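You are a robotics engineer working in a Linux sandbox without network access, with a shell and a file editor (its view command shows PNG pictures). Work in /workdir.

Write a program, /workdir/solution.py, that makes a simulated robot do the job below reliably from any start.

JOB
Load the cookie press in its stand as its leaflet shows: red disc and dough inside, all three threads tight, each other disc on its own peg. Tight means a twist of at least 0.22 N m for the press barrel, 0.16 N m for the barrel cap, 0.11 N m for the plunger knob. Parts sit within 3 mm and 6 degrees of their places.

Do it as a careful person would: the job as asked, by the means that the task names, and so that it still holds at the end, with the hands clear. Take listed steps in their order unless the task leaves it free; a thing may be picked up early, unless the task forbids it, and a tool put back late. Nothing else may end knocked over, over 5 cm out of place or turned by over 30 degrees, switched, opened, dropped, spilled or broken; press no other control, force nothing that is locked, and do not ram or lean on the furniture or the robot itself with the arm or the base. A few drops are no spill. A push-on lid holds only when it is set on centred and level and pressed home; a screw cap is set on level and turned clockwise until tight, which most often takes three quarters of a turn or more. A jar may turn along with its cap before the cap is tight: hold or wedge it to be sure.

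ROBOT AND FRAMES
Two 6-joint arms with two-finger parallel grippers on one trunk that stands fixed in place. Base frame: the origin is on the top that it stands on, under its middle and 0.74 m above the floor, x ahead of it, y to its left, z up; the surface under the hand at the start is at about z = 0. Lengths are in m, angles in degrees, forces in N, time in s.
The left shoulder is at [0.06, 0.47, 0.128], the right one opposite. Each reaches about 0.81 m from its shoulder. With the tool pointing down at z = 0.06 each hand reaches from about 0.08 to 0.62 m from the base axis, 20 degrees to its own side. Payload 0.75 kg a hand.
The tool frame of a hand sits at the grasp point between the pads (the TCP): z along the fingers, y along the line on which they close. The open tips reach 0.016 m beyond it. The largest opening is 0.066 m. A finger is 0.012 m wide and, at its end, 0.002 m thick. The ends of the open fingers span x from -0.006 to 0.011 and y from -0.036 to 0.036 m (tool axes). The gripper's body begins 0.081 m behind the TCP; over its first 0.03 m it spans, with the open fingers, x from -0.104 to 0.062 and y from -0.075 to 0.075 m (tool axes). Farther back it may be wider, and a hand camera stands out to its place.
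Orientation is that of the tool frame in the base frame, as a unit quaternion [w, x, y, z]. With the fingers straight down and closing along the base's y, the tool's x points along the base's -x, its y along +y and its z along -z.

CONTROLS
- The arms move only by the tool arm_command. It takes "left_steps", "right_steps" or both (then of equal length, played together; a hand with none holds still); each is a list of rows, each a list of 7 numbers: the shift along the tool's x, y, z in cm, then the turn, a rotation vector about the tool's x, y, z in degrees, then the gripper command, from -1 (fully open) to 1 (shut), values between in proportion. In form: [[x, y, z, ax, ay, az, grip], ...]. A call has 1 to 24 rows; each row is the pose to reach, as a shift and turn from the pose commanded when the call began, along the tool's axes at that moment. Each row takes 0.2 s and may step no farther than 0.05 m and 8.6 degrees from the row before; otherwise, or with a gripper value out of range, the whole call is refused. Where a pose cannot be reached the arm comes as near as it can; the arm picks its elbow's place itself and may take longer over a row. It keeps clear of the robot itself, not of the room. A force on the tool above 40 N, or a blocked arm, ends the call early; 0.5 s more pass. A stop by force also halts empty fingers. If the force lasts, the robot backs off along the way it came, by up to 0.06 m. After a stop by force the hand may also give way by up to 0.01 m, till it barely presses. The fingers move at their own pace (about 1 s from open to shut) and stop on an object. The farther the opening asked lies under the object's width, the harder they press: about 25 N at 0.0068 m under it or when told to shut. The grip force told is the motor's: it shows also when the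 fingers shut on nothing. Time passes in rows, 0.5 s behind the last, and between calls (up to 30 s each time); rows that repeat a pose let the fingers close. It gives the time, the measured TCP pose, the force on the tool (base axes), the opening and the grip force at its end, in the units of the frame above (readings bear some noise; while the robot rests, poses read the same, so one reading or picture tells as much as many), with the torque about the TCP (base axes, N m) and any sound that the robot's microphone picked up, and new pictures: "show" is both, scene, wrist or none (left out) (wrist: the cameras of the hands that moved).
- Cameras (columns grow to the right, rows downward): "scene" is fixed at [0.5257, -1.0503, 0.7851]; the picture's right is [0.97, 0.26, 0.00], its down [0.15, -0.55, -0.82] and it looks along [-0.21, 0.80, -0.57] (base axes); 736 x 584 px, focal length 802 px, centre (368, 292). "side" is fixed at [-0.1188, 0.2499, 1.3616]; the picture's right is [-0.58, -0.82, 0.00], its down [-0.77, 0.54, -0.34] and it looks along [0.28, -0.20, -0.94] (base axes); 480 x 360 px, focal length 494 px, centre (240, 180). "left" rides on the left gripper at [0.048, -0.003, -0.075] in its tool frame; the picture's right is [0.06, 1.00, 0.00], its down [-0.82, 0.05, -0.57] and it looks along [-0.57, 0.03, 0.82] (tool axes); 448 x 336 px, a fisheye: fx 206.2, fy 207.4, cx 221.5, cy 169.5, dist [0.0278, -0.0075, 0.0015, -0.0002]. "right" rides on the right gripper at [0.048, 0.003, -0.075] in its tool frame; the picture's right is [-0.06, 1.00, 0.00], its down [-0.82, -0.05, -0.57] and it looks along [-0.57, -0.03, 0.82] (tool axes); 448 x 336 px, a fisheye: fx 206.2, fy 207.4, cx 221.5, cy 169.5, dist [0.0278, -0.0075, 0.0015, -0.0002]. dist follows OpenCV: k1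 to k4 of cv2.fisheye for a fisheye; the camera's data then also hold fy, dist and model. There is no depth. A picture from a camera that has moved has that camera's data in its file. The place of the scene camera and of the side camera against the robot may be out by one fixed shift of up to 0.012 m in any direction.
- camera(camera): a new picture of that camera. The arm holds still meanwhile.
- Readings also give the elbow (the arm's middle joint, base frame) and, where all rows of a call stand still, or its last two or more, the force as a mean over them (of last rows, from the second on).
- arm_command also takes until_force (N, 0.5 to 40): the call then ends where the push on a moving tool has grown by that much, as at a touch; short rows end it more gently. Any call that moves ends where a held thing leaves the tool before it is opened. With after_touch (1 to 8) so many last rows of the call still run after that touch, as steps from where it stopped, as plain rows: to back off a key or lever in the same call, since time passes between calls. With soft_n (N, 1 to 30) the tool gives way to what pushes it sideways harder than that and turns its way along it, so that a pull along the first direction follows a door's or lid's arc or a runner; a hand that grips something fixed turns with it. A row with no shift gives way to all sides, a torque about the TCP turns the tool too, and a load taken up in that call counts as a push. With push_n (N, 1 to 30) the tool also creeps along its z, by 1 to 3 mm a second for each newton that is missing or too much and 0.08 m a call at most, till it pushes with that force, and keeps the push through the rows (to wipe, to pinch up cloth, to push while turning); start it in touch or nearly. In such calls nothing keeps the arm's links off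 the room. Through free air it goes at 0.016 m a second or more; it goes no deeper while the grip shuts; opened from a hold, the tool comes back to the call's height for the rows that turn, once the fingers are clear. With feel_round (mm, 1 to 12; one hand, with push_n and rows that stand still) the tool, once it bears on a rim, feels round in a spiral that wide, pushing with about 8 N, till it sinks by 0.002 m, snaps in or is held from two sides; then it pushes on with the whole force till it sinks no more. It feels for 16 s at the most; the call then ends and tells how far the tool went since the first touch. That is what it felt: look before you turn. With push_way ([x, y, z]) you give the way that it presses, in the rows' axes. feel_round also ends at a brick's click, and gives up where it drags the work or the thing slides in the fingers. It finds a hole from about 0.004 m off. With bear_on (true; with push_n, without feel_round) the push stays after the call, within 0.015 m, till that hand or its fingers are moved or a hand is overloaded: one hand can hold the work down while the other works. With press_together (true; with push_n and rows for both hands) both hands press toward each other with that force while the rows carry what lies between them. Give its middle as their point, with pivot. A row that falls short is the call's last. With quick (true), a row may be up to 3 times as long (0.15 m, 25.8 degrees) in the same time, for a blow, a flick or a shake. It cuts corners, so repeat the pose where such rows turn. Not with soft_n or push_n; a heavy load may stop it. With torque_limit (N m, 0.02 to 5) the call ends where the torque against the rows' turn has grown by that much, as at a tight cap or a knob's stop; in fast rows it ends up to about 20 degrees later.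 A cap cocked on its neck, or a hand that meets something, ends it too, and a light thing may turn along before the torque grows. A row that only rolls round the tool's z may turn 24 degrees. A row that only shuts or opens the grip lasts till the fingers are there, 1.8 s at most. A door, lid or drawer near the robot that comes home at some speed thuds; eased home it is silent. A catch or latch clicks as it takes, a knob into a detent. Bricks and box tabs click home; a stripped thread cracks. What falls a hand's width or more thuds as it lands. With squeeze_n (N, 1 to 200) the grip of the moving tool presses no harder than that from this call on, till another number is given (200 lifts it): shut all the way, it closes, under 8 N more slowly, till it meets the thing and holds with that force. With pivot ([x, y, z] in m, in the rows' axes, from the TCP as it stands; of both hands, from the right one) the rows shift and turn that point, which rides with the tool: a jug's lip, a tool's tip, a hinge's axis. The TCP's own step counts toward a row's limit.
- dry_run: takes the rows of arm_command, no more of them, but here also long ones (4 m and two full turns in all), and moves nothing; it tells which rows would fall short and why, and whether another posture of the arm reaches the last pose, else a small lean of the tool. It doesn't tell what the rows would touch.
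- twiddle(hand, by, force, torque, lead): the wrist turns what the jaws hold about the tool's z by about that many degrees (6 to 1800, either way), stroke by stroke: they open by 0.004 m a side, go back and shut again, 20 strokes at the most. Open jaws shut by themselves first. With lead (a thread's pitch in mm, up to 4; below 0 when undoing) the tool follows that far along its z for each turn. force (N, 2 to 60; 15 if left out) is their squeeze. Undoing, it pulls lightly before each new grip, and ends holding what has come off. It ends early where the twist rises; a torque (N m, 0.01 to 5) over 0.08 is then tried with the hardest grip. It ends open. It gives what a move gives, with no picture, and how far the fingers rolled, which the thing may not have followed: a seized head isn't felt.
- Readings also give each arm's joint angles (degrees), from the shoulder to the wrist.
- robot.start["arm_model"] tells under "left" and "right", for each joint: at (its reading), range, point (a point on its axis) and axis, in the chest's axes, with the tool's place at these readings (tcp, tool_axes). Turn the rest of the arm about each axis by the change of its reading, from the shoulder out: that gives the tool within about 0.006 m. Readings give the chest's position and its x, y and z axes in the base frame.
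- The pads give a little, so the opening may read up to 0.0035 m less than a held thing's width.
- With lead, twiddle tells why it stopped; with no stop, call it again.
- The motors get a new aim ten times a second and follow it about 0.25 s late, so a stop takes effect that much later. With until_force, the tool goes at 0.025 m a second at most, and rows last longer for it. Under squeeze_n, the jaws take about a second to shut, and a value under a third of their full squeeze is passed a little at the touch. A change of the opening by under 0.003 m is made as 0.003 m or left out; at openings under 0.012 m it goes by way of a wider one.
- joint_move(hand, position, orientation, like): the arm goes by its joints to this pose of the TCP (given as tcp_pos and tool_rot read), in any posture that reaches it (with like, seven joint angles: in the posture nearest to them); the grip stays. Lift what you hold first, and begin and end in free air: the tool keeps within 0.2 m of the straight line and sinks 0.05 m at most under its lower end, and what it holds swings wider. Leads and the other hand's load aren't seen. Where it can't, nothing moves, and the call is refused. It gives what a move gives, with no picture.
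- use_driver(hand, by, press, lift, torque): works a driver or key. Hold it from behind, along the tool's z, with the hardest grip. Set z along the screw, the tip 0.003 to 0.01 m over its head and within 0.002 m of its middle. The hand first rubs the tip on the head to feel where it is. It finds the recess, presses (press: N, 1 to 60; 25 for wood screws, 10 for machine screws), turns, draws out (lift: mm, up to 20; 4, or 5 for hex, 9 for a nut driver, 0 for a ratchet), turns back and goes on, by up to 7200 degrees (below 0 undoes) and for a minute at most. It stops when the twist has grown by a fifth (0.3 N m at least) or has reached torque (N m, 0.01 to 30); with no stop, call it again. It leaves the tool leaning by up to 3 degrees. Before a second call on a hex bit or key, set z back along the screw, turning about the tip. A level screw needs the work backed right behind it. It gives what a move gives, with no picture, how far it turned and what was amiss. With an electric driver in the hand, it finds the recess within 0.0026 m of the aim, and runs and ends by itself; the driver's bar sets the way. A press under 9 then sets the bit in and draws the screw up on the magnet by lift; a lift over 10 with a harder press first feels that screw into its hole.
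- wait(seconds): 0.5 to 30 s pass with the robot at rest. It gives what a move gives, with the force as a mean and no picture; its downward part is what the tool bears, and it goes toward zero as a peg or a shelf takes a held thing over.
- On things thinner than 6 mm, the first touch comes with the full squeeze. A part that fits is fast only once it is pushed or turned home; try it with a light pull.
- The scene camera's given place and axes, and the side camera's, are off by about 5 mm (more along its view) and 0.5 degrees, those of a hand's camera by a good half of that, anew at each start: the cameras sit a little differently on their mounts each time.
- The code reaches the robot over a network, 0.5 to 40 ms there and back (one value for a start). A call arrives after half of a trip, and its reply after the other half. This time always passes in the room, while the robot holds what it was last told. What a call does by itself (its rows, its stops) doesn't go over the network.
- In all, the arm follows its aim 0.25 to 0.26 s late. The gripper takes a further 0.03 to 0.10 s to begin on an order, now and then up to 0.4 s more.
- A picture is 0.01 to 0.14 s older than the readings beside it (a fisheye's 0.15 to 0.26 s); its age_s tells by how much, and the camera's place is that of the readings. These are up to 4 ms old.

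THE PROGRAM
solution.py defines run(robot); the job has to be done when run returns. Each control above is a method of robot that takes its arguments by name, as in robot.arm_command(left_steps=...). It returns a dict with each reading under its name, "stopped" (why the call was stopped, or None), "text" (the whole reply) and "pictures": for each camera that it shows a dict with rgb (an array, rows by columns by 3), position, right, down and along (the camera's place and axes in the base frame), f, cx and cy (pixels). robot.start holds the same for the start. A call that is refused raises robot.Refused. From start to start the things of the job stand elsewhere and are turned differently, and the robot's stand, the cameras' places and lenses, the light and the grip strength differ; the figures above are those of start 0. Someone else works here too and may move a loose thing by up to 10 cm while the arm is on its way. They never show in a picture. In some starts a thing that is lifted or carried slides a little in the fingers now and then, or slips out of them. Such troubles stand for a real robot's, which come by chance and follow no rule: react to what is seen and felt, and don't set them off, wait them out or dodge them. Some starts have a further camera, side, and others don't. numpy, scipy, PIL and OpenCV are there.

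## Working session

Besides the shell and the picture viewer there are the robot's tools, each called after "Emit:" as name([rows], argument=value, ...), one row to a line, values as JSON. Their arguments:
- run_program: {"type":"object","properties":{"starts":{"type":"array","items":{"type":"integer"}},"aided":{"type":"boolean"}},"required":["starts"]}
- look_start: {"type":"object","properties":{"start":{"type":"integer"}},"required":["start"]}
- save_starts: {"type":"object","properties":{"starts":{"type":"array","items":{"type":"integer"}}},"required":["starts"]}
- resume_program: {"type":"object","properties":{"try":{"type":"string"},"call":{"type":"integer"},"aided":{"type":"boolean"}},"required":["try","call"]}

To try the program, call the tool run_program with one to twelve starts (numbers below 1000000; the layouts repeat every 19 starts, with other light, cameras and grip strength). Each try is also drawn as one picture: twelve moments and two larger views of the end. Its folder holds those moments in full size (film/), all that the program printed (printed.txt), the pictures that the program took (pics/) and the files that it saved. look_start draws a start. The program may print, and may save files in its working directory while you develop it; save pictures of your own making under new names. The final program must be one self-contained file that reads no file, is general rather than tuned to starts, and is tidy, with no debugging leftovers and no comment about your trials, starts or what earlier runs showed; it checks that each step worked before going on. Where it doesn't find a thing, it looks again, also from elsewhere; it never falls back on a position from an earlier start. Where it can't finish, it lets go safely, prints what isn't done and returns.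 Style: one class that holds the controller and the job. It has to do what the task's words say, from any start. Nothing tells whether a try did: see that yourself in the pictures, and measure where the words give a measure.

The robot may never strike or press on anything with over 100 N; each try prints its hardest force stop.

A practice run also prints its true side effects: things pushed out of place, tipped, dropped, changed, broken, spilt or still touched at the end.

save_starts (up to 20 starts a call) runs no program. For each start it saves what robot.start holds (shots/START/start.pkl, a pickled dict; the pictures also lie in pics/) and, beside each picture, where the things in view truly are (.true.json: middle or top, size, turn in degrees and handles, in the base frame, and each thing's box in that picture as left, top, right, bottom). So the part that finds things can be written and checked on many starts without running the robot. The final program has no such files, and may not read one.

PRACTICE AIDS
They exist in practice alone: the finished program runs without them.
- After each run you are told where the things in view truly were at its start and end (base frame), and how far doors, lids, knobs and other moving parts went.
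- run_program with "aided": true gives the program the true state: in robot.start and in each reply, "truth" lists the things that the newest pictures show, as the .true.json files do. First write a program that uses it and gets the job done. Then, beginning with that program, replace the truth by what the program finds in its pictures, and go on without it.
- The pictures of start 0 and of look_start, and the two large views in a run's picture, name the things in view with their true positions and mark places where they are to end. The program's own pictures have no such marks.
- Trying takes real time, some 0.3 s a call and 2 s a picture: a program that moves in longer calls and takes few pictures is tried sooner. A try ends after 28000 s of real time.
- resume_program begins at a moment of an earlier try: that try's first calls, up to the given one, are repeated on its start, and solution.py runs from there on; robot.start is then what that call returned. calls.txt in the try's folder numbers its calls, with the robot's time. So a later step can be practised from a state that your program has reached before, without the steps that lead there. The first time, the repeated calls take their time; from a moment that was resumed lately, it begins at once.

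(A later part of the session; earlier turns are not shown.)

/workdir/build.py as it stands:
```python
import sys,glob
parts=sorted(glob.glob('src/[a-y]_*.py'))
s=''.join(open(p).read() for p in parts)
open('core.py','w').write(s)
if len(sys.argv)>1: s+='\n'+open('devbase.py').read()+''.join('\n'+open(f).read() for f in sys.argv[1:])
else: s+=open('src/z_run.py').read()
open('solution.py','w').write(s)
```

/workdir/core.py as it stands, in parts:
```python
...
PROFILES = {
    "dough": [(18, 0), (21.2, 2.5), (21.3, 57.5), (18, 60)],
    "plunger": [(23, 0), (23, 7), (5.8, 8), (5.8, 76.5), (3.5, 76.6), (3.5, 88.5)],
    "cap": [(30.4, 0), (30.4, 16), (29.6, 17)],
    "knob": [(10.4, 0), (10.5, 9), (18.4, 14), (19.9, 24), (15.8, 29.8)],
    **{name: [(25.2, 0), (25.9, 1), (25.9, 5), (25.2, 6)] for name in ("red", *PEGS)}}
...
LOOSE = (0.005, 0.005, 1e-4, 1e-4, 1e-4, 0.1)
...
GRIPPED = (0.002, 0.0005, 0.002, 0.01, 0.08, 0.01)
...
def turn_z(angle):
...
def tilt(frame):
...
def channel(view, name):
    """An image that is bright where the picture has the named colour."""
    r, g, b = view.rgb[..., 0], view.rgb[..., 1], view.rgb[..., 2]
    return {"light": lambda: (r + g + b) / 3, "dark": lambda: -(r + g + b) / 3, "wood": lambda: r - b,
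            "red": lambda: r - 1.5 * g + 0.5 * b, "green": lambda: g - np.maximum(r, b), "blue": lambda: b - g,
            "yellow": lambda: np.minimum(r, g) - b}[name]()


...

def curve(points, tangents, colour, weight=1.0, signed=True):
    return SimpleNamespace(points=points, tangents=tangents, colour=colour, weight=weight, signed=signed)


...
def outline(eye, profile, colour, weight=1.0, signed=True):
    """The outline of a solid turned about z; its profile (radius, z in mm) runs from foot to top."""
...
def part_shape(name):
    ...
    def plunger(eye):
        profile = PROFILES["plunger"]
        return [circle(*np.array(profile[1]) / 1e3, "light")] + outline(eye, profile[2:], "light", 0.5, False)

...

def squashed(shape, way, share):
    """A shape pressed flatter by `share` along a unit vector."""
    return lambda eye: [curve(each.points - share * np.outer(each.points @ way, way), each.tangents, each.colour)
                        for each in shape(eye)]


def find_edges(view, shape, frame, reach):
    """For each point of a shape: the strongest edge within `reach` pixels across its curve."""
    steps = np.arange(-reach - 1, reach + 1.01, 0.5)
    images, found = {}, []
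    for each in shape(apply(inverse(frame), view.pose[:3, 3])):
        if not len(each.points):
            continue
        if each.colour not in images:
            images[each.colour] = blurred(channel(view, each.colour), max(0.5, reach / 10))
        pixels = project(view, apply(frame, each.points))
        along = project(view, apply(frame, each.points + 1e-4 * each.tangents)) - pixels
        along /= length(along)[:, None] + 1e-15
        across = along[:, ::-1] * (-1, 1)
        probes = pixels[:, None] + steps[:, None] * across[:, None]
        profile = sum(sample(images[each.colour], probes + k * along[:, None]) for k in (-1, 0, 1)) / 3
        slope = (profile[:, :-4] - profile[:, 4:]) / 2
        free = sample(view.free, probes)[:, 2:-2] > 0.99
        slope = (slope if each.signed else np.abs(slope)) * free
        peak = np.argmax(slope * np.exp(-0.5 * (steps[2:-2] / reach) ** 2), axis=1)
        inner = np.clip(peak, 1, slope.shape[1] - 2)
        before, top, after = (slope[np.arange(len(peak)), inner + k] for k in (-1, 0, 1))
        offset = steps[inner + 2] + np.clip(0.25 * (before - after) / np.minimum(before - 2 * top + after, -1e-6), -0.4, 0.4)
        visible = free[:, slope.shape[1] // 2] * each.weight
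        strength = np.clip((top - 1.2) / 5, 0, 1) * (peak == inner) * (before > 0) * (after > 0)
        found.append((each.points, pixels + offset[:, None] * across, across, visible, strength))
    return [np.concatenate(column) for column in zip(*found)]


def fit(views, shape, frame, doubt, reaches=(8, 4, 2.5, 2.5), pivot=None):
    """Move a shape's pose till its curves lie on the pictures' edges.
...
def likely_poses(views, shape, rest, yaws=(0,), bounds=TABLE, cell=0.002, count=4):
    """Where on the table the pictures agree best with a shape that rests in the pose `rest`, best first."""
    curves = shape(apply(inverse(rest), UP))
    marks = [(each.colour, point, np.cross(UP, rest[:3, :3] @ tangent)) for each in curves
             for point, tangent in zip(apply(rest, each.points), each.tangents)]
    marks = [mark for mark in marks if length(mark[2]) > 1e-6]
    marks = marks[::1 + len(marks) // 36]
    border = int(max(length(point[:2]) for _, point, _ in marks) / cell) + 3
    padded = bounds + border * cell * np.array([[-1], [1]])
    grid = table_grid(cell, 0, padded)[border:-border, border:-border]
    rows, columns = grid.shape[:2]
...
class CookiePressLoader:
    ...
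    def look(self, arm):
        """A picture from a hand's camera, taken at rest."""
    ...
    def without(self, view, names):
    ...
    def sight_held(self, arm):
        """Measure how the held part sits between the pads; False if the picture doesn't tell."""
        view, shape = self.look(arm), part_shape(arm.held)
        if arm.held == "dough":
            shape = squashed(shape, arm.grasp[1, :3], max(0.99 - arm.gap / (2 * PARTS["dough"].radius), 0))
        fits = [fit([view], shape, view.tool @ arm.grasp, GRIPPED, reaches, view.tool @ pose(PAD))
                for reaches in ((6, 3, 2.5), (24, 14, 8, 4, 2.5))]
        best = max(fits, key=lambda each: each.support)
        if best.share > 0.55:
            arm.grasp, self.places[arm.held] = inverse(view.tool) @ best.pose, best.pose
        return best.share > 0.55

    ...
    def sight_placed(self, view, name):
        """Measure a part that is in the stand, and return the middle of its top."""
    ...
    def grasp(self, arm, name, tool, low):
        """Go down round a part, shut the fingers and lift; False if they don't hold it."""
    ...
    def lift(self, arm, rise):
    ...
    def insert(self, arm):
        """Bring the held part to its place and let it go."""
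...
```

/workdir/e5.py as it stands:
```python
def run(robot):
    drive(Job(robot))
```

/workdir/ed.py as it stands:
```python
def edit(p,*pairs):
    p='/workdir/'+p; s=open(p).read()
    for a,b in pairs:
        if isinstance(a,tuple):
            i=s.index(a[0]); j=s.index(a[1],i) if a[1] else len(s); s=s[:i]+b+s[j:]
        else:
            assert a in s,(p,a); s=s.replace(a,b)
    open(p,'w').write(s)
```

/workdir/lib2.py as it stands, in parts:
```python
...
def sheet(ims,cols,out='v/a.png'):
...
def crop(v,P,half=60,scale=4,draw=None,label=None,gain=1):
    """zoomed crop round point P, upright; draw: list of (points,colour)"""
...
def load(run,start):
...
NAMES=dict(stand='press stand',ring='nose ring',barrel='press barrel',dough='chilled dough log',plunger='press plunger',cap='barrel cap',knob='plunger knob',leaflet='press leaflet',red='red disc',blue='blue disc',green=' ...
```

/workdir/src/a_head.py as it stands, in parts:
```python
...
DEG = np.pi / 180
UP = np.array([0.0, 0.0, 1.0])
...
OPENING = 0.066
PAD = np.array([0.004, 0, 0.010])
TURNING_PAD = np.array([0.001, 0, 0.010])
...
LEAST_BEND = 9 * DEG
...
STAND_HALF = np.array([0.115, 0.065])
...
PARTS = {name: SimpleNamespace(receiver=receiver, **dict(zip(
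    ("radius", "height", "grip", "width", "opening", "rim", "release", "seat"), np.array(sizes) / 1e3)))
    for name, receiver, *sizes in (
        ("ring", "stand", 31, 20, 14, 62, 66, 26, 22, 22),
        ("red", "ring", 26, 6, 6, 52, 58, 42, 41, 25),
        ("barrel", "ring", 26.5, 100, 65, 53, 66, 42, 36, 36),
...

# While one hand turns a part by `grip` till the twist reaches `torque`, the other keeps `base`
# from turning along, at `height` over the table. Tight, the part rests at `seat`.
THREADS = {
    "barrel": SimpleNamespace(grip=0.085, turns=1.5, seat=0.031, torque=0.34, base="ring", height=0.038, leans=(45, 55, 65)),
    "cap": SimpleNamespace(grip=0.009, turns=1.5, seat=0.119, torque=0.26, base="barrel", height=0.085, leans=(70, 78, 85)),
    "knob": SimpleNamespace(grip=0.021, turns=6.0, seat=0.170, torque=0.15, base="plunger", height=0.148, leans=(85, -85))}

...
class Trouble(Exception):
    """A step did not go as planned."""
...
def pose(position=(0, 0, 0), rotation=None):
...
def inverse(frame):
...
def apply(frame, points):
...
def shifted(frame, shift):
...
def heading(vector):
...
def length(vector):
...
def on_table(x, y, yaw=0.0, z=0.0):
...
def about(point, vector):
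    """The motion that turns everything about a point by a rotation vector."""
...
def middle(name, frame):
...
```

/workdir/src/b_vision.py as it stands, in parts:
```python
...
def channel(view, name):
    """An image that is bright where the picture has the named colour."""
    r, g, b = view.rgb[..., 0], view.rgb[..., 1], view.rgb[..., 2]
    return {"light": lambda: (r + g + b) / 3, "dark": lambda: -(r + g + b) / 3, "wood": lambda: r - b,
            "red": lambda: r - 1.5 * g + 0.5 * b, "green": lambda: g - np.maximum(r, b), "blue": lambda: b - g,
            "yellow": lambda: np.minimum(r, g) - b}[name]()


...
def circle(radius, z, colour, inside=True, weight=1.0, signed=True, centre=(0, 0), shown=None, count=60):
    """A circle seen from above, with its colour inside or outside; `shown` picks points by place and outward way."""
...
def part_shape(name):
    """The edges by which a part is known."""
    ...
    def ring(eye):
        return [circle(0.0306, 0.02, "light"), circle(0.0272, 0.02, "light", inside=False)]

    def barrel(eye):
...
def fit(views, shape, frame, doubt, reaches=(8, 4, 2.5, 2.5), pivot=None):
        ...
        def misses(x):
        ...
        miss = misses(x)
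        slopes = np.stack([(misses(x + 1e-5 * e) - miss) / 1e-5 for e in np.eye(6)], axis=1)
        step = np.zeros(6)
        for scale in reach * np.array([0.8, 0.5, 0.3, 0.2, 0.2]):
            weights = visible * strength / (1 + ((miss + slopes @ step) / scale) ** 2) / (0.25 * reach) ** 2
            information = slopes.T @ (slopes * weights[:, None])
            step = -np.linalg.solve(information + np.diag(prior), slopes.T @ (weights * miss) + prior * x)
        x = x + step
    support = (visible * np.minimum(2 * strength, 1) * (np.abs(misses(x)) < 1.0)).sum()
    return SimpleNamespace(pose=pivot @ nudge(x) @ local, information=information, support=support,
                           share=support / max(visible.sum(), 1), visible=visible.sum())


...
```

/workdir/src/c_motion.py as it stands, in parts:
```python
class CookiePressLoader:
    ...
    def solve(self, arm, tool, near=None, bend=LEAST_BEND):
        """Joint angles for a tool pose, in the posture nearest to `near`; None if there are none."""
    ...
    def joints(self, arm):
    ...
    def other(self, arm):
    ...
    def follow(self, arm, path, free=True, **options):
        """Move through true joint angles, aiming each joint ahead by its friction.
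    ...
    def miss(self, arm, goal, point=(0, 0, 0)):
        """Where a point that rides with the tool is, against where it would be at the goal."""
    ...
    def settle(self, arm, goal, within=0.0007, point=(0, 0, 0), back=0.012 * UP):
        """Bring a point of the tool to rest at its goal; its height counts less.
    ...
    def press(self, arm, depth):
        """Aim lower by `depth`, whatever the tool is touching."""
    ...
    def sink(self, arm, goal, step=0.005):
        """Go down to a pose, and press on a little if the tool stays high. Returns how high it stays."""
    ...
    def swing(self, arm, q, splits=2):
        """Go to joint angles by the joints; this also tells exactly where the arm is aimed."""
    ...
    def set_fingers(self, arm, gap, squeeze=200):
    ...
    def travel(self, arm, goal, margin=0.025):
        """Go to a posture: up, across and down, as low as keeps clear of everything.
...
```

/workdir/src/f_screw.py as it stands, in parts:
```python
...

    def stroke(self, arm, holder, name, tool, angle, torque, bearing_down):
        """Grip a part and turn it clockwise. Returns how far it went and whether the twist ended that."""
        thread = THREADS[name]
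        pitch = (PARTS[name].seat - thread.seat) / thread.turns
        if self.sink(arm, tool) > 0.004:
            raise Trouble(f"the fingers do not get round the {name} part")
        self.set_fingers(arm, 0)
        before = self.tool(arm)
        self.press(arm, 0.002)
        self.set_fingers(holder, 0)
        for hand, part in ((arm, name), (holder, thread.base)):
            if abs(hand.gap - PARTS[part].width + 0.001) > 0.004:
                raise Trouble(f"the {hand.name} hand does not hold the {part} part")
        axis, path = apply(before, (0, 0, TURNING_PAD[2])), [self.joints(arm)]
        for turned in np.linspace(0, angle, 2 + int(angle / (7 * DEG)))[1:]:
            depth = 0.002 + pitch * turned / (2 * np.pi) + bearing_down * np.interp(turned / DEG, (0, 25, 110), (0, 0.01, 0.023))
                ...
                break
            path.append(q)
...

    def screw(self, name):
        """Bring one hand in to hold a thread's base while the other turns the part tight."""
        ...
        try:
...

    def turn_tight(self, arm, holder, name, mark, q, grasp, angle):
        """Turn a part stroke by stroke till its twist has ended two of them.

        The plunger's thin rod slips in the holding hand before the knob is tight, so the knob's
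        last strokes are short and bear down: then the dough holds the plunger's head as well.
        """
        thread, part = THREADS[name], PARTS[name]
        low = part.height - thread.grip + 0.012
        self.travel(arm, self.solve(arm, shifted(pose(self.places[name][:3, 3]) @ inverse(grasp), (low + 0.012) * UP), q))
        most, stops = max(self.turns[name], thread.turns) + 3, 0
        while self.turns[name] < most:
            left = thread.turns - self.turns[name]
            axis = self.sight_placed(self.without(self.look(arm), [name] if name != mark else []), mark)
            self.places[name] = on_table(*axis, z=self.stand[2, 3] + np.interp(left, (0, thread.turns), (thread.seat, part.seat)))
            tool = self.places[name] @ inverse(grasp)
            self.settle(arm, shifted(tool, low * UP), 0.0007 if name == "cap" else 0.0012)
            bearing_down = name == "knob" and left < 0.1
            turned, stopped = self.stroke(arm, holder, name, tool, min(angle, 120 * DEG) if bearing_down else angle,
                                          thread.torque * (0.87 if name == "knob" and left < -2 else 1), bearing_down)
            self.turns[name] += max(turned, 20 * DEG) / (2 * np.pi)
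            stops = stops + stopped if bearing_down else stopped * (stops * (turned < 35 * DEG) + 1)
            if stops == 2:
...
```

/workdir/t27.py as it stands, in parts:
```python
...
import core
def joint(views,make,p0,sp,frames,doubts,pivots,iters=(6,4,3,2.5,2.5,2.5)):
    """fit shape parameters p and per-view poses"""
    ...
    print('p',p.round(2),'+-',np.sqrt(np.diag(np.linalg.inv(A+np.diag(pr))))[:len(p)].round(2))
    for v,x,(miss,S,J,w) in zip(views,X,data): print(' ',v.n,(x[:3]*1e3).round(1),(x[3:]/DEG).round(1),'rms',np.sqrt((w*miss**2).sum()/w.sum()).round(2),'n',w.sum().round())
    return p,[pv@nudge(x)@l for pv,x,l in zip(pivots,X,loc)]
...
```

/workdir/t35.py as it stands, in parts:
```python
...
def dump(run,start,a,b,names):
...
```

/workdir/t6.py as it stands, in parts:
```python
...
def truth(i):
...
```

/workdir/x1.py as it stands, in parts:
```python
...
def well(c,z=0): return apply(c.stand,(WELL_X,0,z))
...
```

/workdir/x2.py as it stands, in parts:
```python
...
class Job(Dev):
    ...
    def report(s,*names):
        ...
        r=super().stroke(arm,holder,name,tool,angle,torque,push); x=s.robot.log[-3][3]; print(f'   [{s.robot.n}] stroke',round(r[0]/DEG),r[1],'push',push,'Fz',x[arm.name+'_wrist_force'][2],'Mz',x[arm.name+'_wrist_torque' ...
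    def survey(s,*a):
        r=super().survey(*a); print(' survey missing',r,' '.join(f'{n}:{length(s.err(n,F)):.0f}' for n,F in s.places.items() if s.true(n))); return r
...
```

```bash
cd /workdir && python3 - <<'E'
from ed import edit
edit('src/a_head.py',
 ('torque=0.34','torque=0.33'),('torque=0.15','torque=0.17'),
 ('''# While one hand turns a part by `grip` till the twist reaches `torque`, the other keeps `base`
# from turning along, at `height` over the table. Tight, the part rests at `seat`.''',
  '''# While one hand turns a part by `grip` till its wrist reads `torque`, which allows for the joints'
# friction, the other keeps `base` from turning along, at `height`. Tight, the part rests at `seat`.'''))
edit('src/f_screw.py',
 (('    def stroke(','    def screw('),'''    def wind_up(self, arm, name, path):
        """Turn on step by step till the wrist feels the twist that is wanted.

        A stop on torque is of no use here: the hand runs past it and comes back, which loosens the thread.
        """
        twists = [0, 0]
        for q in path:
            self.follow(arm, [q], free=False)
            twists.append(self.reply[arm.name + "_wrist_torque"][2])
            if np.mean(twists[-3:]) > THREADS[name].torque:
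                return True
        return False

    def stroke(self, arm, holder, name, tool, angle, winding):
        """Grip a part and turn it clockwise, briskly or `winding` it up. Returns whether the twist ended that.

        The plunger's thin rod slips in the holding hand before the knob is tight, so the knob is
        wound up with a growing push: then the dough holds the plunger's head as well.
        """
        thread = THREADS[name]
        pitch = (PARTS[name].seat - thread.seat) / thread.turns / (2 * np.pi)
        if self.sink(arm, tool) > 0.004:
            raise Trouble(f"the fingers do not get round the {name} part")
        self.set_fingers(arm, 0)
        before = self.tool(arm)
        self.press(arm, 0.002)
        self.set_fingers(holder, 0)
        for hand, part in ((arm, name), (holder, thread.base)):
            if abs(hand.gap - PARTS[part].width + 0.001) > 0.004:
                raise Trouble(f"the {hand.name} hand does not hold the {part} part")
        axis, path = apply(before, (0, 0, TURNING_PAD[2])), [self.joints(arm)]
        for turned in np.linspace(0, angle, 2 + int(angle / ((4 if winding else 7) * DEG)))[1:]:
            push = np.interp(turned / DEG, (0, 30, 100), (0, 0.01, 0.023)) if winding and name == "knob" else 0
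            goal = shifted(about(axis, -turned * UP) @ before, -(0.002 + pitch * turned + push) * UP)
            q = self.solve(arm, goal, path[-1], bend=0.5 * LEAST_BEND)
            if q is None or np.abs(q - path[-1]).max() > 25 * DEG:
                break
            path.append(q)
        if winding:
            ended = self.wind_up(arm, name, path[1:])
        else:
            ended = "torque" in (self.follow(arm, path[1:], free=False, torque_limit=thread.torque) or "")
        turned = (heading(before[:3, 1]) - heading(self.tool(arm)[:3, 1]) + 10 * DEG) % (2 * np.pi) - 10 * DEG
        self.turns[name] += turned / (2 * np.pi)
        self.set_fingers(holder, PARTS[thread.base].opening)
        self.set_fingers(arm, OPENING)
        return ended

'''),
 (('    def turn_tight(',None),'''    def turn_tight(self, arm, holder, name, mark, q, grasp, angle):
        """Run a part down its thread stroke by stroke, and wind it up when it is near its seat."""
        thread, part = THREADS[name], PARTS[name]
        low = part.height - thread.grip + 0.012
        self.travel(arm, self.solve(arm, shifted(pose(self.places[name][:3, 3]) @ inverse(grasp), (low + 0.012) * UP), q))
        stopped = False
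        for _ in range(4 + int(max(thread.turns - self.turns[name], 0) * 2 * np.pi / angle + 1)):
            left = (thread.turns - self.turns[name]) * 2 * np.pi
            axis = self.sight_placed(self.without(self.look(arm), [name] if name != mark else []), mark)
            foot = np.interp(self.turns[name], (0, thread.turns), (part.seat, thread.seat))
            self.places[name] = on_table(*axis, z=self.stand[2, 3] + foot)
            tool = self.places[name] @ inverse(grasp)
            self.settle(arm, shifted(tool, low * UP), 0.0007 if name == "cap" else 0.0012)
            winding = stopped or left < 30 * DEG
            stopped = self.stroke(arm, holder, name, tool, min(angle, 100 * DEG if winding else left - 12 * DEG), winding)
            self.lift(arm, low + 0.012 - self.miss(arm, tool)[2])
            if winding and stopped:
                return
            self.swing(arm, self.solve(arm, shifted(tool, (low + 0.012) * UP), q))
        raise Trouble(f"the {name} part does not come tight")
'''))
edit('x2.py',
 (('    def stroke(','    def survey('),'''    def stroke(s,arm,holder,name,tool,angle,winding):
        t=s.turns[name]; r=super().stroke(arm,holder,name,tool,angle,winding); x=s.robot.log[-3][3]; print(f'   [{s.robot.n}] stroke',round((s.turns[name]-t)*360),r,'wind',winding,'Fz',x[arm.name+'_wrist_force'][2],'Mz',x[arm.name+'_wrist_torque'][2],'gf',x[arm.name+'_gripper_force'],x[holder.name+'_gripper_force'],end=''); s.report(name,THREADS[name].base); return r
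    def wind_up(s,arm,name,path):
        k=len(s.robot.log); r=super().wind_up(arm,name,path); L=[x[3] for x in s.robot.log[k:]]
        print('   wind',name,r,'M',[round(100*x[arm.name+'_wrist_torque'][2]) for x in L],'H',[round(-100*x[s.other(arm).name+'_wrist_torque'][2]) for x in L[-5:]],'F',[round(x[arm.name+'_wrist_force'][2]) for x in L[::3]]); return r
'''))
E
python3 build.py x2.py e5.py; cat > t36.py <<'E'
from lib2 import *
import os
def dataset(runs):
    """tagged views, cached"""
    out=[]
    for f in sorted(sum([glob.glob(f'runs/{r:03d}_start*/dev.pkl.gz') for r in runs],[])):
        run,start=f.split('/')[1].split('_start'); seen=set()
        for v in load(run,start)['views']:
            tag=getattr(v,'tag',None)
            if tag is None: continue
            v.name=v.held if tag=='held' else tag; v.id=f'{int(run)}.{start}.{v.n}'
            F=v.places[v.name]; key=(tag,v.name,tuple((v.pose[:3,3]*150).round()),tuple((v.pose[:3,2]*10).round()))
            if key in seen: continue
            seen.add(key)
            on=(np.abs(apply(inverse(v.stand),F[:3,3])[:2])<STAND_HALF).all()
            v.kind='held' if tag=='held' else 'seated' if on else 'loose'
            v.rgb=v.rgb.astype(np.uint8); v.free=v.free.astype(np.uint8); v.truth={k:t for k,t in v.truth.items() if k in (NAMES[v.name],'press stand')}
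            out.append(v)
    return out
def get(name,kind=None):
    D=pickle.load(open(f'/tmp/ds_{name}.pkl','rb'))
    for v in D: v.rgb=v.rgb.astype(np.float32); v.free=v.free.astype(np.float32)
    return [v for v in D if kind in (None,v.kind)]
if __name__=='__main__':
    D=dataset(list(map(int,sys.argv[1:])))
    for n in PARTS:
        x=[v for v in D if v.name==n]; pickle.dump(x,open(f'/tmp/ds_{n}.pkl','wb')); print(n,{k:sum(v.kind==k for v in x) for k in('loose','held','seated')})
E
python3 t36.py 42 47 48 50 52 53 54
python3 - <<'E'
import sys; sys.path.insert(0,'/workdir')
from t36 import *
D=get('ring'); ims=[]
for k,n in (('loose',5),('held',5),('seated',10)):
    X=[v for v in D if v.kind==k]
    for v in [X[i] for i in np.linspace(0,len(X)-1,n).astype(int)]:
        F=v.places['ring']; h=1.25*0.031*206/length(middle('ring',F)-v.pose[:3,3])
        ims.append(crop(v,middle('ring',F),h,130/h,label=v.id,gain=1.3))
sheet(ims,5)
E
```

```text
Traceback (most recent call last):
  File "/workdir/t36.py", line 25, in <module>
    D=dataset(list(map(int,sys.argv[1:])))
  File "/workdir/t36.py", line 12, in dataset
    F=v.places[v.name]; key=(tag,v.name,tuple((v.pose[:3,3]*150).round()),tuple((v.pose[:3,2]*10).round()))
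      ~~~~~~~~^^^^^^^^
KeyError: (0.56, np.float64(0.0))
Traceback (most recent call last):
  File "<stdin>", line 3, in <module>
  File "/workdir/t36.py", line 21, in get
    D=pickle.load(open(f'/tmp/ds_{name}.pkl','rb'))
                  ~~~~^^^^^^^^^^^^^^^^^^^^^^^^^^^^
FileNotFoundError: [Errno 2] No such file or directory: '/tmp/ds_ring.pkl'
```

View /workdir/v/a.png

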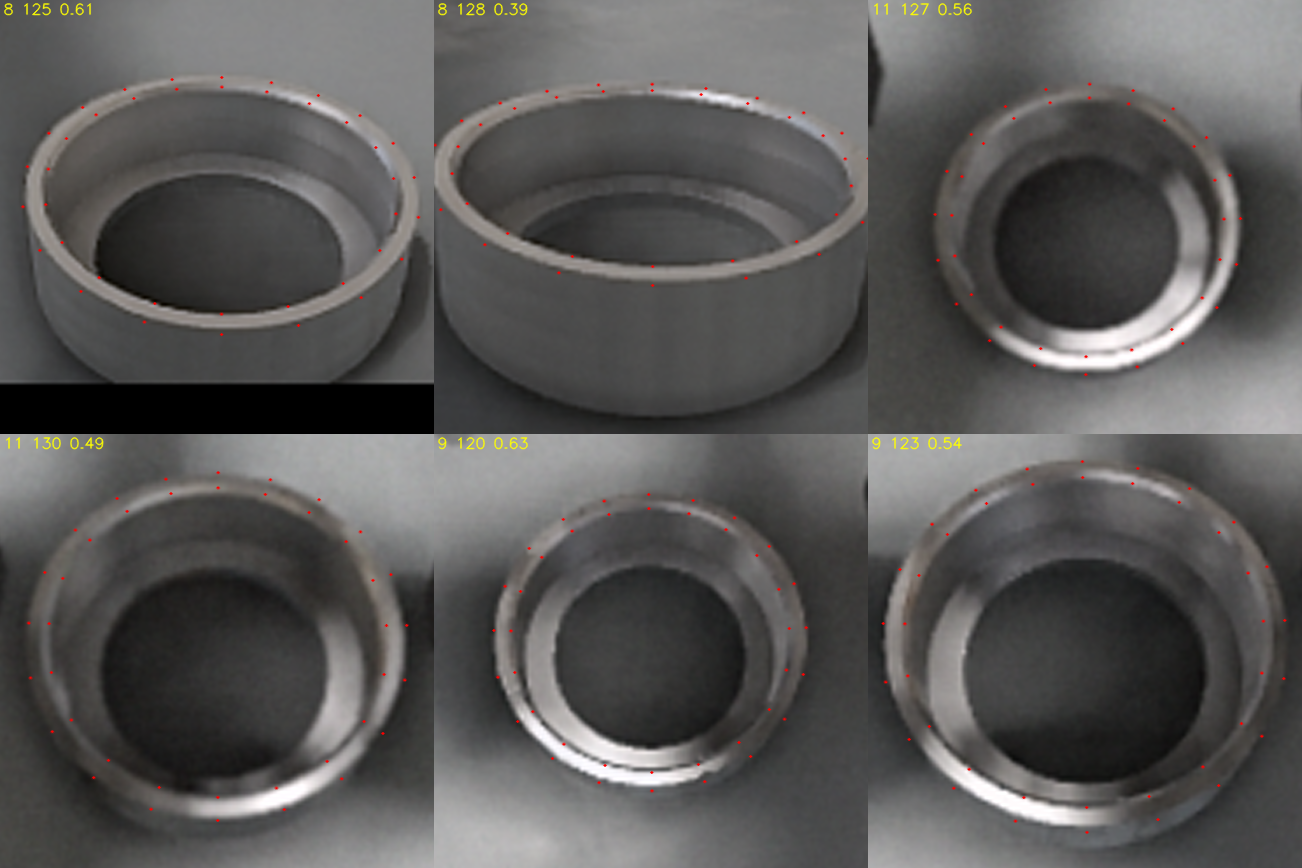

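```bash
cd /workdir && sed -i "s/if tag is None: continue/if tag!='held' and tag not in PARTS: continue/" t36.py && python3 t36.py 47 48 50 52 53 54 && cat > t37.py <<'E'
from t36 import *
def gallery(name,picks,cols=5,size=260,shape=None,gain=1.3,frame=None):
    D=get(name); ims=[]
    for k,n in picks:
        X=[v for v in D if v.kind==k] if isinstance(n,int) else [v for v in D if v.id in n]
        for v in [X[i] for i in np.linspace(0,len(X)-1,n).astype(int)] if isinstance(n,int) else X:
            F=frame(v) if frame else v.places[name]; P=PARTS[name]; h=min(1.25*np.hypot(P.radius,P.height/3)*206/length(middle(name,F)-v.pose[:3,3]),110)
            dr=[(apply(F,c.points[::2]),(0,255,0)) for c in shape(apply(inverse(F),v.pose[:3,3])) if len(c.points)] if shape else None
            ims.append(crop(v,middle(name,F),h,size/2/h,dr,label=v.id,gain=gain))
    sheet(ims,cols)
if __name__=='__main__': gallery(sys.argv[1],[(k,int(n)) for k,n in zip(('loose','held','seated'),sys.argv[2:]) if int(n)])
E
python3 t37.py ring 5 5 10
```

```text
ring {'loose': 46, 'held': 8, 'seated': 15}
red {'loose': 7, 'held': 8, 'seated': 1}
barrel {'loose': 13, 'held': 17, 'seated': 27}
dough {'loose': 11, 'held': 12, 'seated': 2}
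plunger {'loose': 9, 'held': 12, 'seated': 11}
cap {'loose': 10, 'held': 19, 'seated': 35}
knob {'loose': 11, 'held': 24, 'seated': 3}
blue {'loose': 4, 'held': 6, 'seated': 2}
green {'loose': 4, 'held': 6, 'seated': 2}
yellow {'loose': 5, 'held': 6, 'seated': 2}
```

View /workdir/v/a.png

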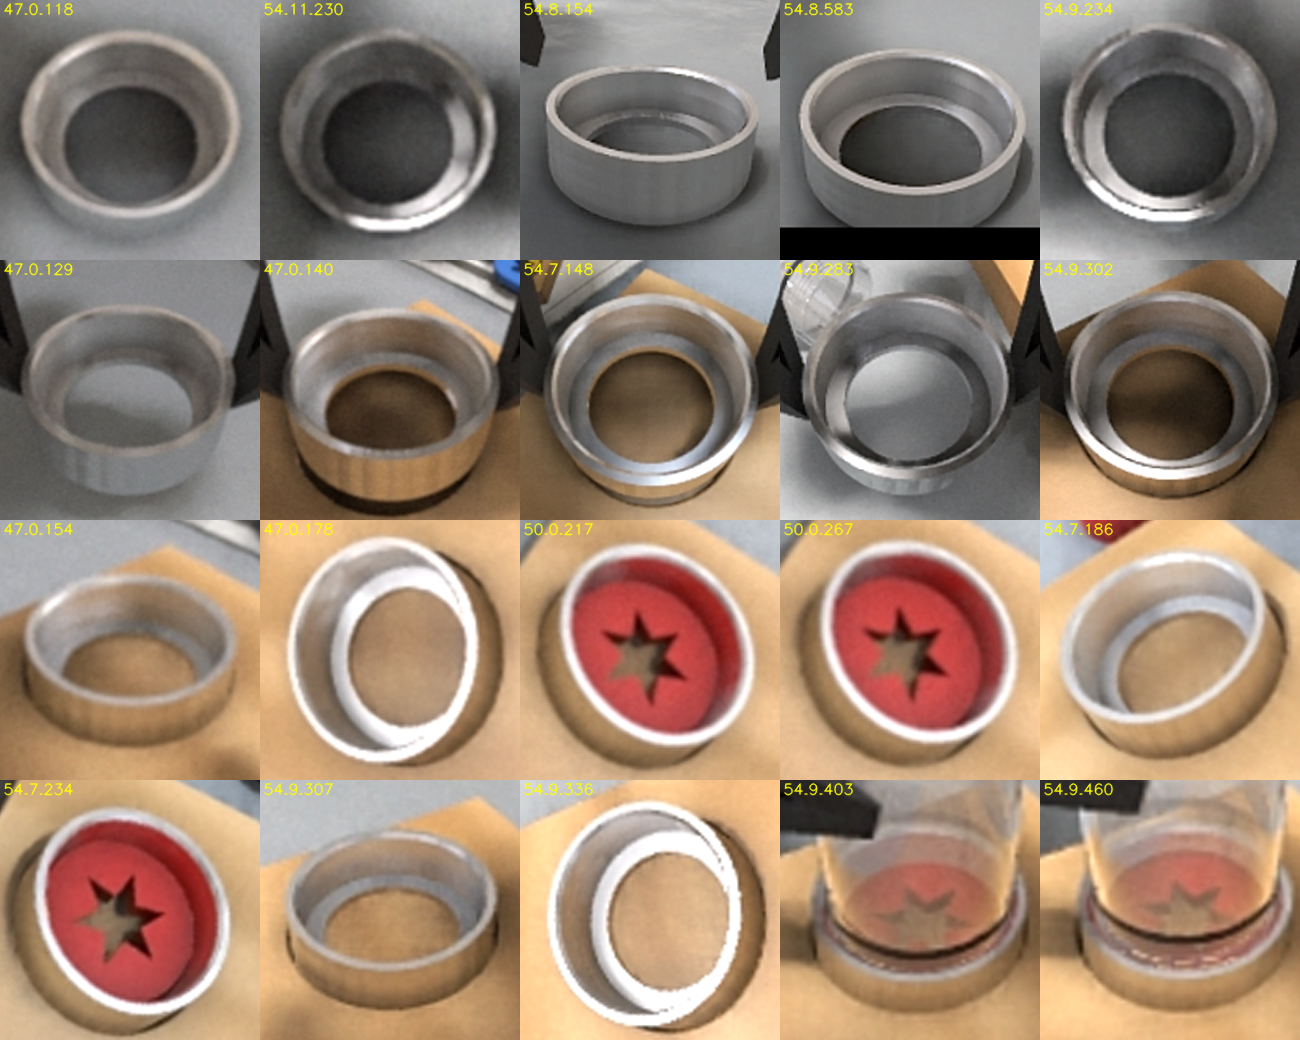

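```bash
cd /workdir && python3 - <<'E'
from ed import edit
edit('src/b_vision.py',
 ('"yellow": lambda: np.minimum(r, g) - b}[name]()','"yellow": lambda: np.minimum(r, g) - b, "steel": lambda: b}[name]()'))
edit('t27.py',("    for v,x,(miss,S,J,w) in zip(views,X,data): print(","    for v,x,(miss,S,J,w) in zip(views,X,data) if verbose else (): print("),("iters=(6,4,3,2.5,2.5,2.5)):","iters=(6,4,3,2.5,2.5,2.5),verbose=False):"))
E
python3 build.py x2.py e5.py; cat > t38.py <<'E'
from t37 import *
from t27 import joint
def prep(views,name):
    fr,db,pv=[],[],[]
    for v in views:
        F=v.places[name]
        if v.kind=='held': fr.append(v.tool@v.grasp); db.append((.001,.0007,.001,.01,.05,.01)); pv.append(v.tool@pose(PAD))
        else: fr.append(F); db.append((.003,.003,.0005,.005,.005,1e-4)); pv.append(pose(middle(name,F)))
    return fr,db,pv
def pick(D,kind,n):
    X=[v for v in D if v.kind==kind]; return [X[i] for i in sorted(set(np.linspace(0,len(X)-1,n).astype(int)))]
if __name__=='__main__':
    def make(p):
        p=np.array(p)/1e3
        def shape(eye):
            def bare(points,outward): return length((points+(eye-points)*(p[1]-p[4])/(eye[2]-p[4]))[:,:2])<p[2]-0.001
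            return [circle(p[0],p[1],'steel'),circle(p[2],p[1],'steel',inside=False),circle(p[3],p[4],'steel',signed=False,shown=bare)]
        return shape
    D=get('ring')
    for views in (pick(D,'loose',16),pick(D,'held',8),pick(D,'seated',15)[:11],pick(D,'loose',12)+pick(D,'held',8)+pick(D,'seated',15)[:11]):
        p,F=joint(views,make,[30.6,20,27.2,21,3],[1,.01,1,2,2],*prep(views,'ring'))
    M={v.id:f for v,f in zip(views,F)}; ids=list(M)[::2][:15]
    gallery('ring',[(0,ids)],shape=make(p),frame=lambda v:M[v.id])
E
python3 t38.py
```

```text
p [29.81 20.   26.99 20.32  4.76] +- [0.04 0.01 0.04 0.03 0.04]
p [30.26 20.   27.29 20.57  2.2 ] +- [0.12 0.01 0.11 0.08 0.1 ]
p [30.2  20.   27.18 20.5   3.78] +- [0.04 0.01 0.04 0.05 0.09]
p [30.11 20.   27.2  20.4   4.16] +- [0.03 0.01 0.03 0.02 0.04]
```

View /workdir/v/a.png

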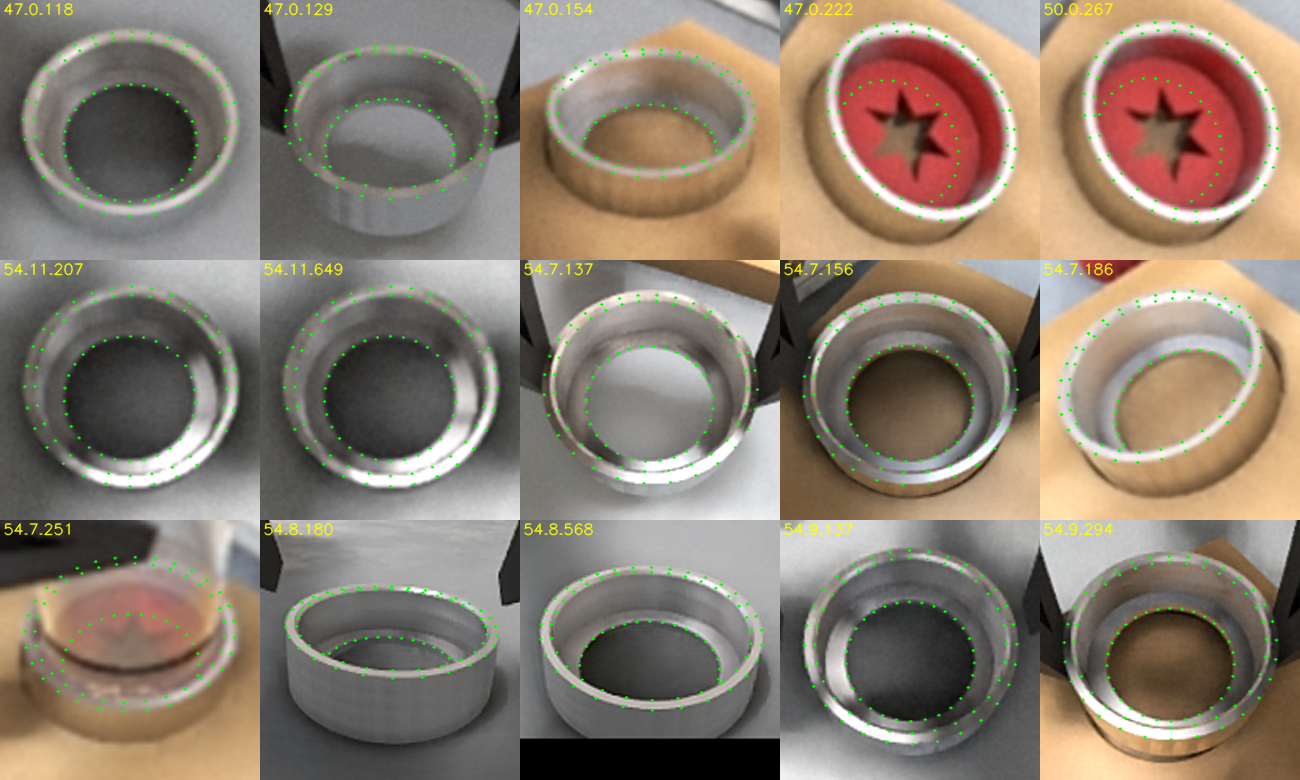

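```bash
cd /workdir && python3 - <<'E'
from ed import edit
edit('src/b_vision.py',
 ('''        return [circle(0.0306, 0.02, "light"), circle(0.0272, 0.02, "light", inside=False)]
''','''        def past_rim(points, _):
            return length((points + (eye - points) * 0.0167 / (eye[2] - 0.0033))[:, :2]) < 0.026

        return [circle(0.0301, 0.02, "steel"), circle(0.0272, 0.02, "steel", inside=False),
                circle(0.0204, 0.0033, "steel", signed=False, shown=past_rim)]
'''),
 ('''    support = (visible * np.minimum(2 * strength, 1) * (np.abs(misses(x)) < 1.0)).sum()
''','''    tolerance = 0.7 + 0.06 / min(length((view.pose - frame)[:3, 3]) for view in views)
    support = (visible * np.minimum(2 * strength, 1) * (np.abs(misses(x)) < tolerance)).sum()
'''))
E
python3 build.py x2.py e5.py; python3 - <<'E'
from t37 import *
gallery('plunger',[('loose',5),('held',10),('seated',5)],shape=part_shape('plunger'),gain=1.1)
E
```

```text
(no output)
```

View /workdir/v/a.png

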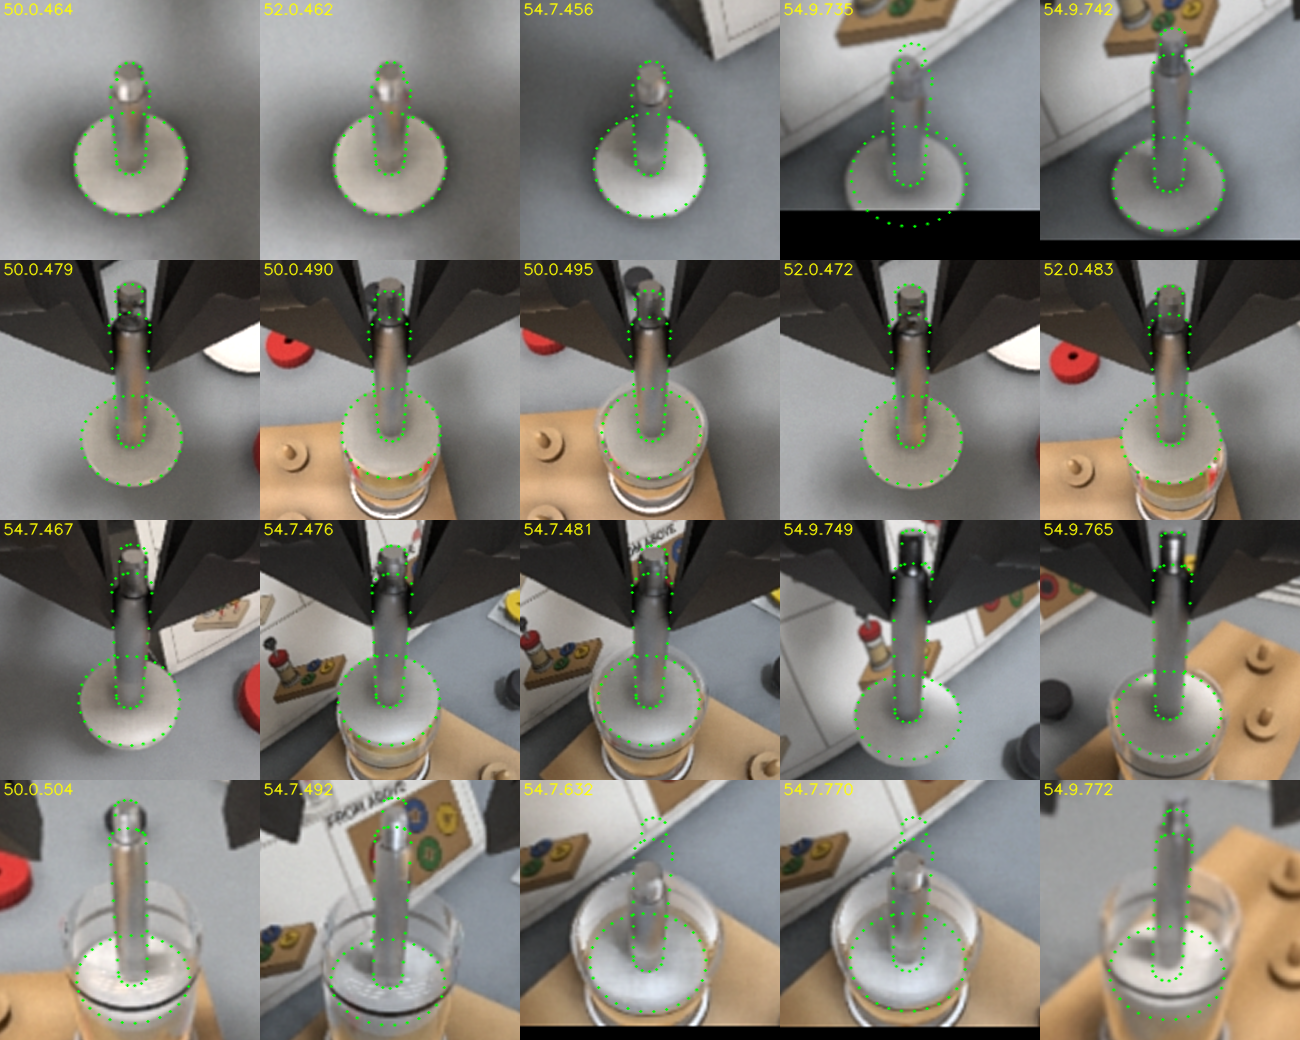

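```bash
cd /workdir && python3 - <<'E'
from t37 import *
gallery('dough',[('loose',3),('held',12)],gain=1.0)
E
```

```text
(no output)
```

View /workdir/v/a.png

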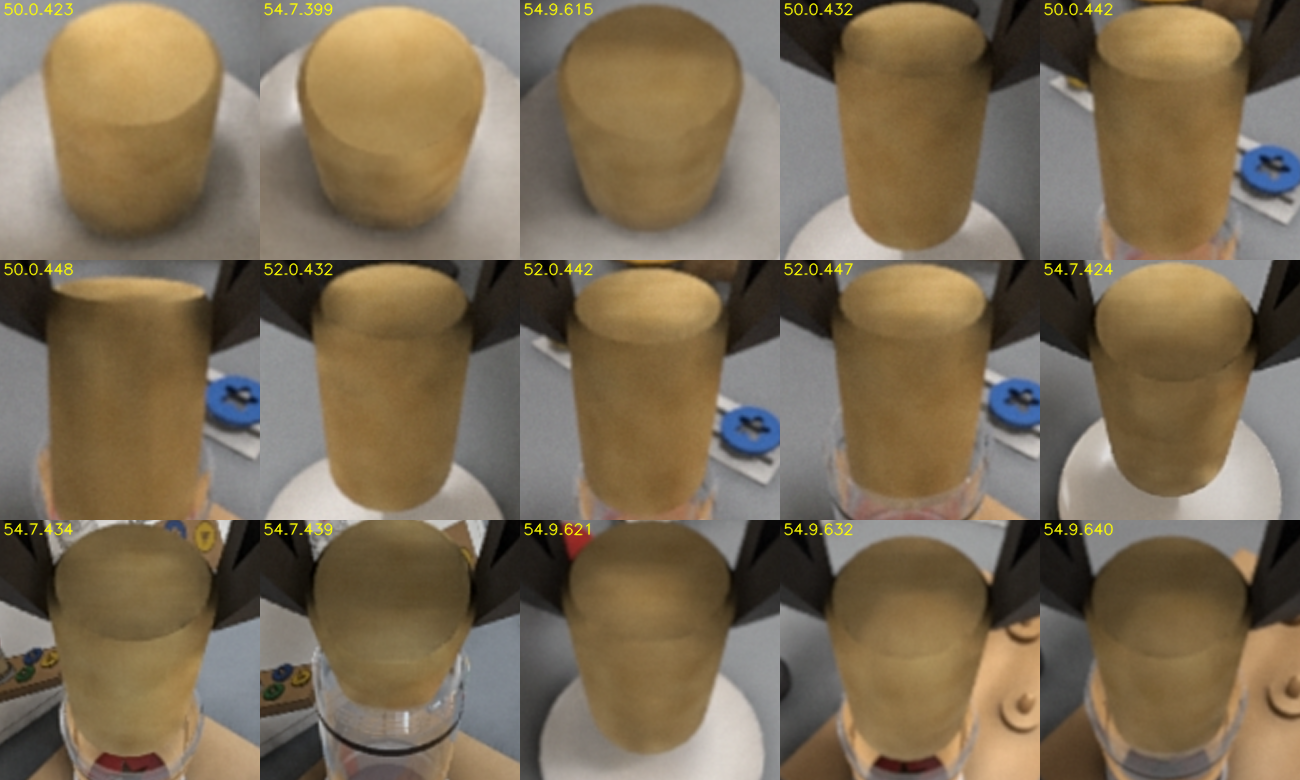

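```bash
cd /workdir && python3 - <<'E'
from ed import edit
import re
edit('src/b_vision.py',
 ('''"""An image that is bright where the picture has the named colour."""''','''"""An image that is bright where the picture has the named colour; for "any", the picture itself."""'''),
 ('"steel": lambda: b}','"steel": lambda: b, "any": lambda: view.rgb}'),
 ('colour, weight=1.0, signed=True):\n    return SimpleNamespace(points=points, tangents=tangents, colour=colour, weight=weight, signed=signed)','colour, weight=1.0):\n    return SimpleNamespace(points=points, tangents=tangents, colour=colour, weight=weight)'),
 ('weight=1.0, signed=True','weight=1.0'),('weight, signed','weight'),
 ('"steel", signed=False, shown','"any", shown'),
 ('outline(eye, profile[2:], "light", 0.5, False)','outline(eye, profile[2:], "any", 0.5)'),
 ('slope = (slope if each.signed else np.abs(slope)) * free','slope = (length(slope) / 2 if each.colour == "any" else slope) * free'),
 ('''def squashed(shape, way, share):
    """A shape pressed flatter by `share` along a unit vector."""
    return lambda eye: [curve(each.points - share * np.outer(each.points @ way, way), each.tangents, each.colour)
                        for each in shape(eye)]
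''','''def held_dough_shape(way, gap):
    """The dough between the pads: flattened to `gap` along a unit vector, and shaded by the hand."""
    share = max(0.99 - gap / (2 * PARTS["dough"].radius), 0)
    return lambda eye: [curve(each.points - share * np.outer(each.points @ way, way), each.tangents, each.colour)
                        for each in outline(eye, PROFILES["dough"], "any")]
'''))
edit('src/b_vision2.py',
 ('curves = shape(apply(inverse(rest), UP))','curves = [each for each in shape(apply(inverse(rest), UP)) if each.colour != "any"]'))
edit('src/d_see2.py',
 ('shape = squashed(shape, arm.grasp[1, :3], max(0.99 - arm.gap / (2 * PARTS["dough"].radius), 0))','shape = held_dough_shape(arm.grasp[1, :3], arm.gap)'))
E
python3 build.py x2.py e5.py; grep -n signed core.py; cat > t39.py <<'E'
from t38 import *
rng=np.random.default_rng(0)
def true_tilt(v): t=v.truth[NAMES[v.name]]['tilt']; return min(t,180-t)
def shape_of(v): return held_dough_shape(v.grasp[1,:3],v.gap) if (v.name,v.kind)==('dough','held') else part_shape(v.name)
def refit(v,F=None):
    if v.kind=='held': fits=[fit([v],shape_of(v),v.tool@v.grasp if F is None else F,GRIPPED,r,v.tool@pose(PAD)) for r in ((6,3,2.5),(24,14,8,4,2.5))]
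    else: fits=[fit([v],shape_of(v),v.places[v.name] if F is None else F,LOOSE if v.kind=='loose' else (.002,.002,.002,.01,.01,1e-4),r) for r in ((5,2.5,2.5),(14,8,4,2.5,2.5))]
    return max(fits,key=lambda e:e.support)
if __name__=='__main__':
  for name in sys.argv[1:]:
    D=get(name)
    for kind in('loose','held','seated'):
        X=[v for v in D if v.kind==kind]
        if len(X)>16: X=pick(D,kind,16)
        R=[refit(v) for v in X]; print(name,kind,'share',sorted(round(r.share*100) for r in R))
        if kind=='loose':
            N=[refit(v,shifted(v.places[name],turn_z(a)@(0.075,0,0))) for v in X for a in rng.uniform(0,6.3,3)]
            print('    absent',sorted(round(r.share*100) for r in N if r.visible>30)[-10:])
        if kind=='held': print('    tilt-true',[round(min(tilt(r.pose),np.pi-tilt(r.pose))/DEG-true_tilt(v)) for v,r in zip(X,R)])
E
python3 t39.py ring dough plunger cap knob barrel
```

```text
ring loose share [64, 64, 67, 68, 68, 68, 72, 73, 75, 75, 75, 79, 81, 83, 84, 96]
    absent [15, 16, 17, 18, 18, 18, 18, 19, 21, 26]
ring held share [59, 67, 68, 69, 79, 79, 80, 81]
    tilt-true [2, 2, 1, 1, 0, 2, 0, -1]
ring seated share [48, 60, 63, 63, 66, 73, 73, 73, 75, 78, 81, 88, 89, 95, 97]
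dough loose share [56, 91, 93, 93, 95, 95, 96, 97, 100, 100, 100]
    absent [0, 0, 0, 0, 0, 0, 0, 3, 7, 44]
dough held share [55, 63, 82, 85, 92, 95, 97, 97, 98, 99, 100, 100]
    tilt-true [0, 1, -1, 1, 0, 1, 0, 0, -23, 0, 0, 10]
dough seated share [46, 50]
plunger loose share [73, 79, 83, 83, 84, 85, 85, 87, 88]
    absent [15, 16, 16, 18, 18, 20, 21, 22, 25, 25]
plunger held share [50, 54, 57, 62, 62, 62, 64, 68, 69, 69, 70, 77]
    tilt-true [1, -2, -3, 1, -1, -1, 0, 0, 2, 5, 2, 1]
plunger seated share [48, 52, 53, 58, 60, 60, 63, 64, 80, 81, 85]
cap loose share [89, 91, 92, 95, 98, 99, 99, 100, 100, 100]
    absent [0, 0, 0, 0, 0, 0, 1, 2, 4, 5]
cap held share [75, 79, 80, 85, 86, 90, 93, 99, 99, 99, 99, 99, 100, 100, 100, 100]
    tilt-true [1, -1, 1, 0, 0, 0, 0, 0, 1, 0, 0, 1, 0, 0, -1, 1]
cap seated share [44, 44, 45, 48, 49, 49, 57, 70, 77, 81, 87, 89, 90, 90, 91, 91]
knob loose share [80, 81, 83, 83, 84, 84, 90, 95, 96, 96, 99]
    absent [7, 10, 12, 12, 12, 13, 14, 16, 21, 21]
knob held share [85, 90, 95, 98, 98, 98, 99, 100, 100, 100, 100, 100, 100, 100, 100, 100]
    tilt-true [1, 0, 1, 1, 0, -1, -1, -1, -1, -1, -1, -1, 1, -1, 2, -1]
knob seated share [19, 100, 100]
barrel loose share [100, 100, 100, 100, 100, 100, 100, 100, 100, 100, 100, 100, 100]
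    absent [19, 26, 31, 38, 39, 50, 51, 53, 56, 100]
barrel held share [97, 99, 99, 100, 100, 100, 100, 100, 100, 100, 100, 100, 100, 100, 100, 100]
    tilt-true [0, 0, 1, 0, -1, -1, -1, 0, 0, 0, 1, 0, 0, 0, 0, 0]
barrel seated share [81, 82, 88, 96, 99, 100, 100, 100, 100, 100, 100, 100, 100, 100, 100, 100]
```

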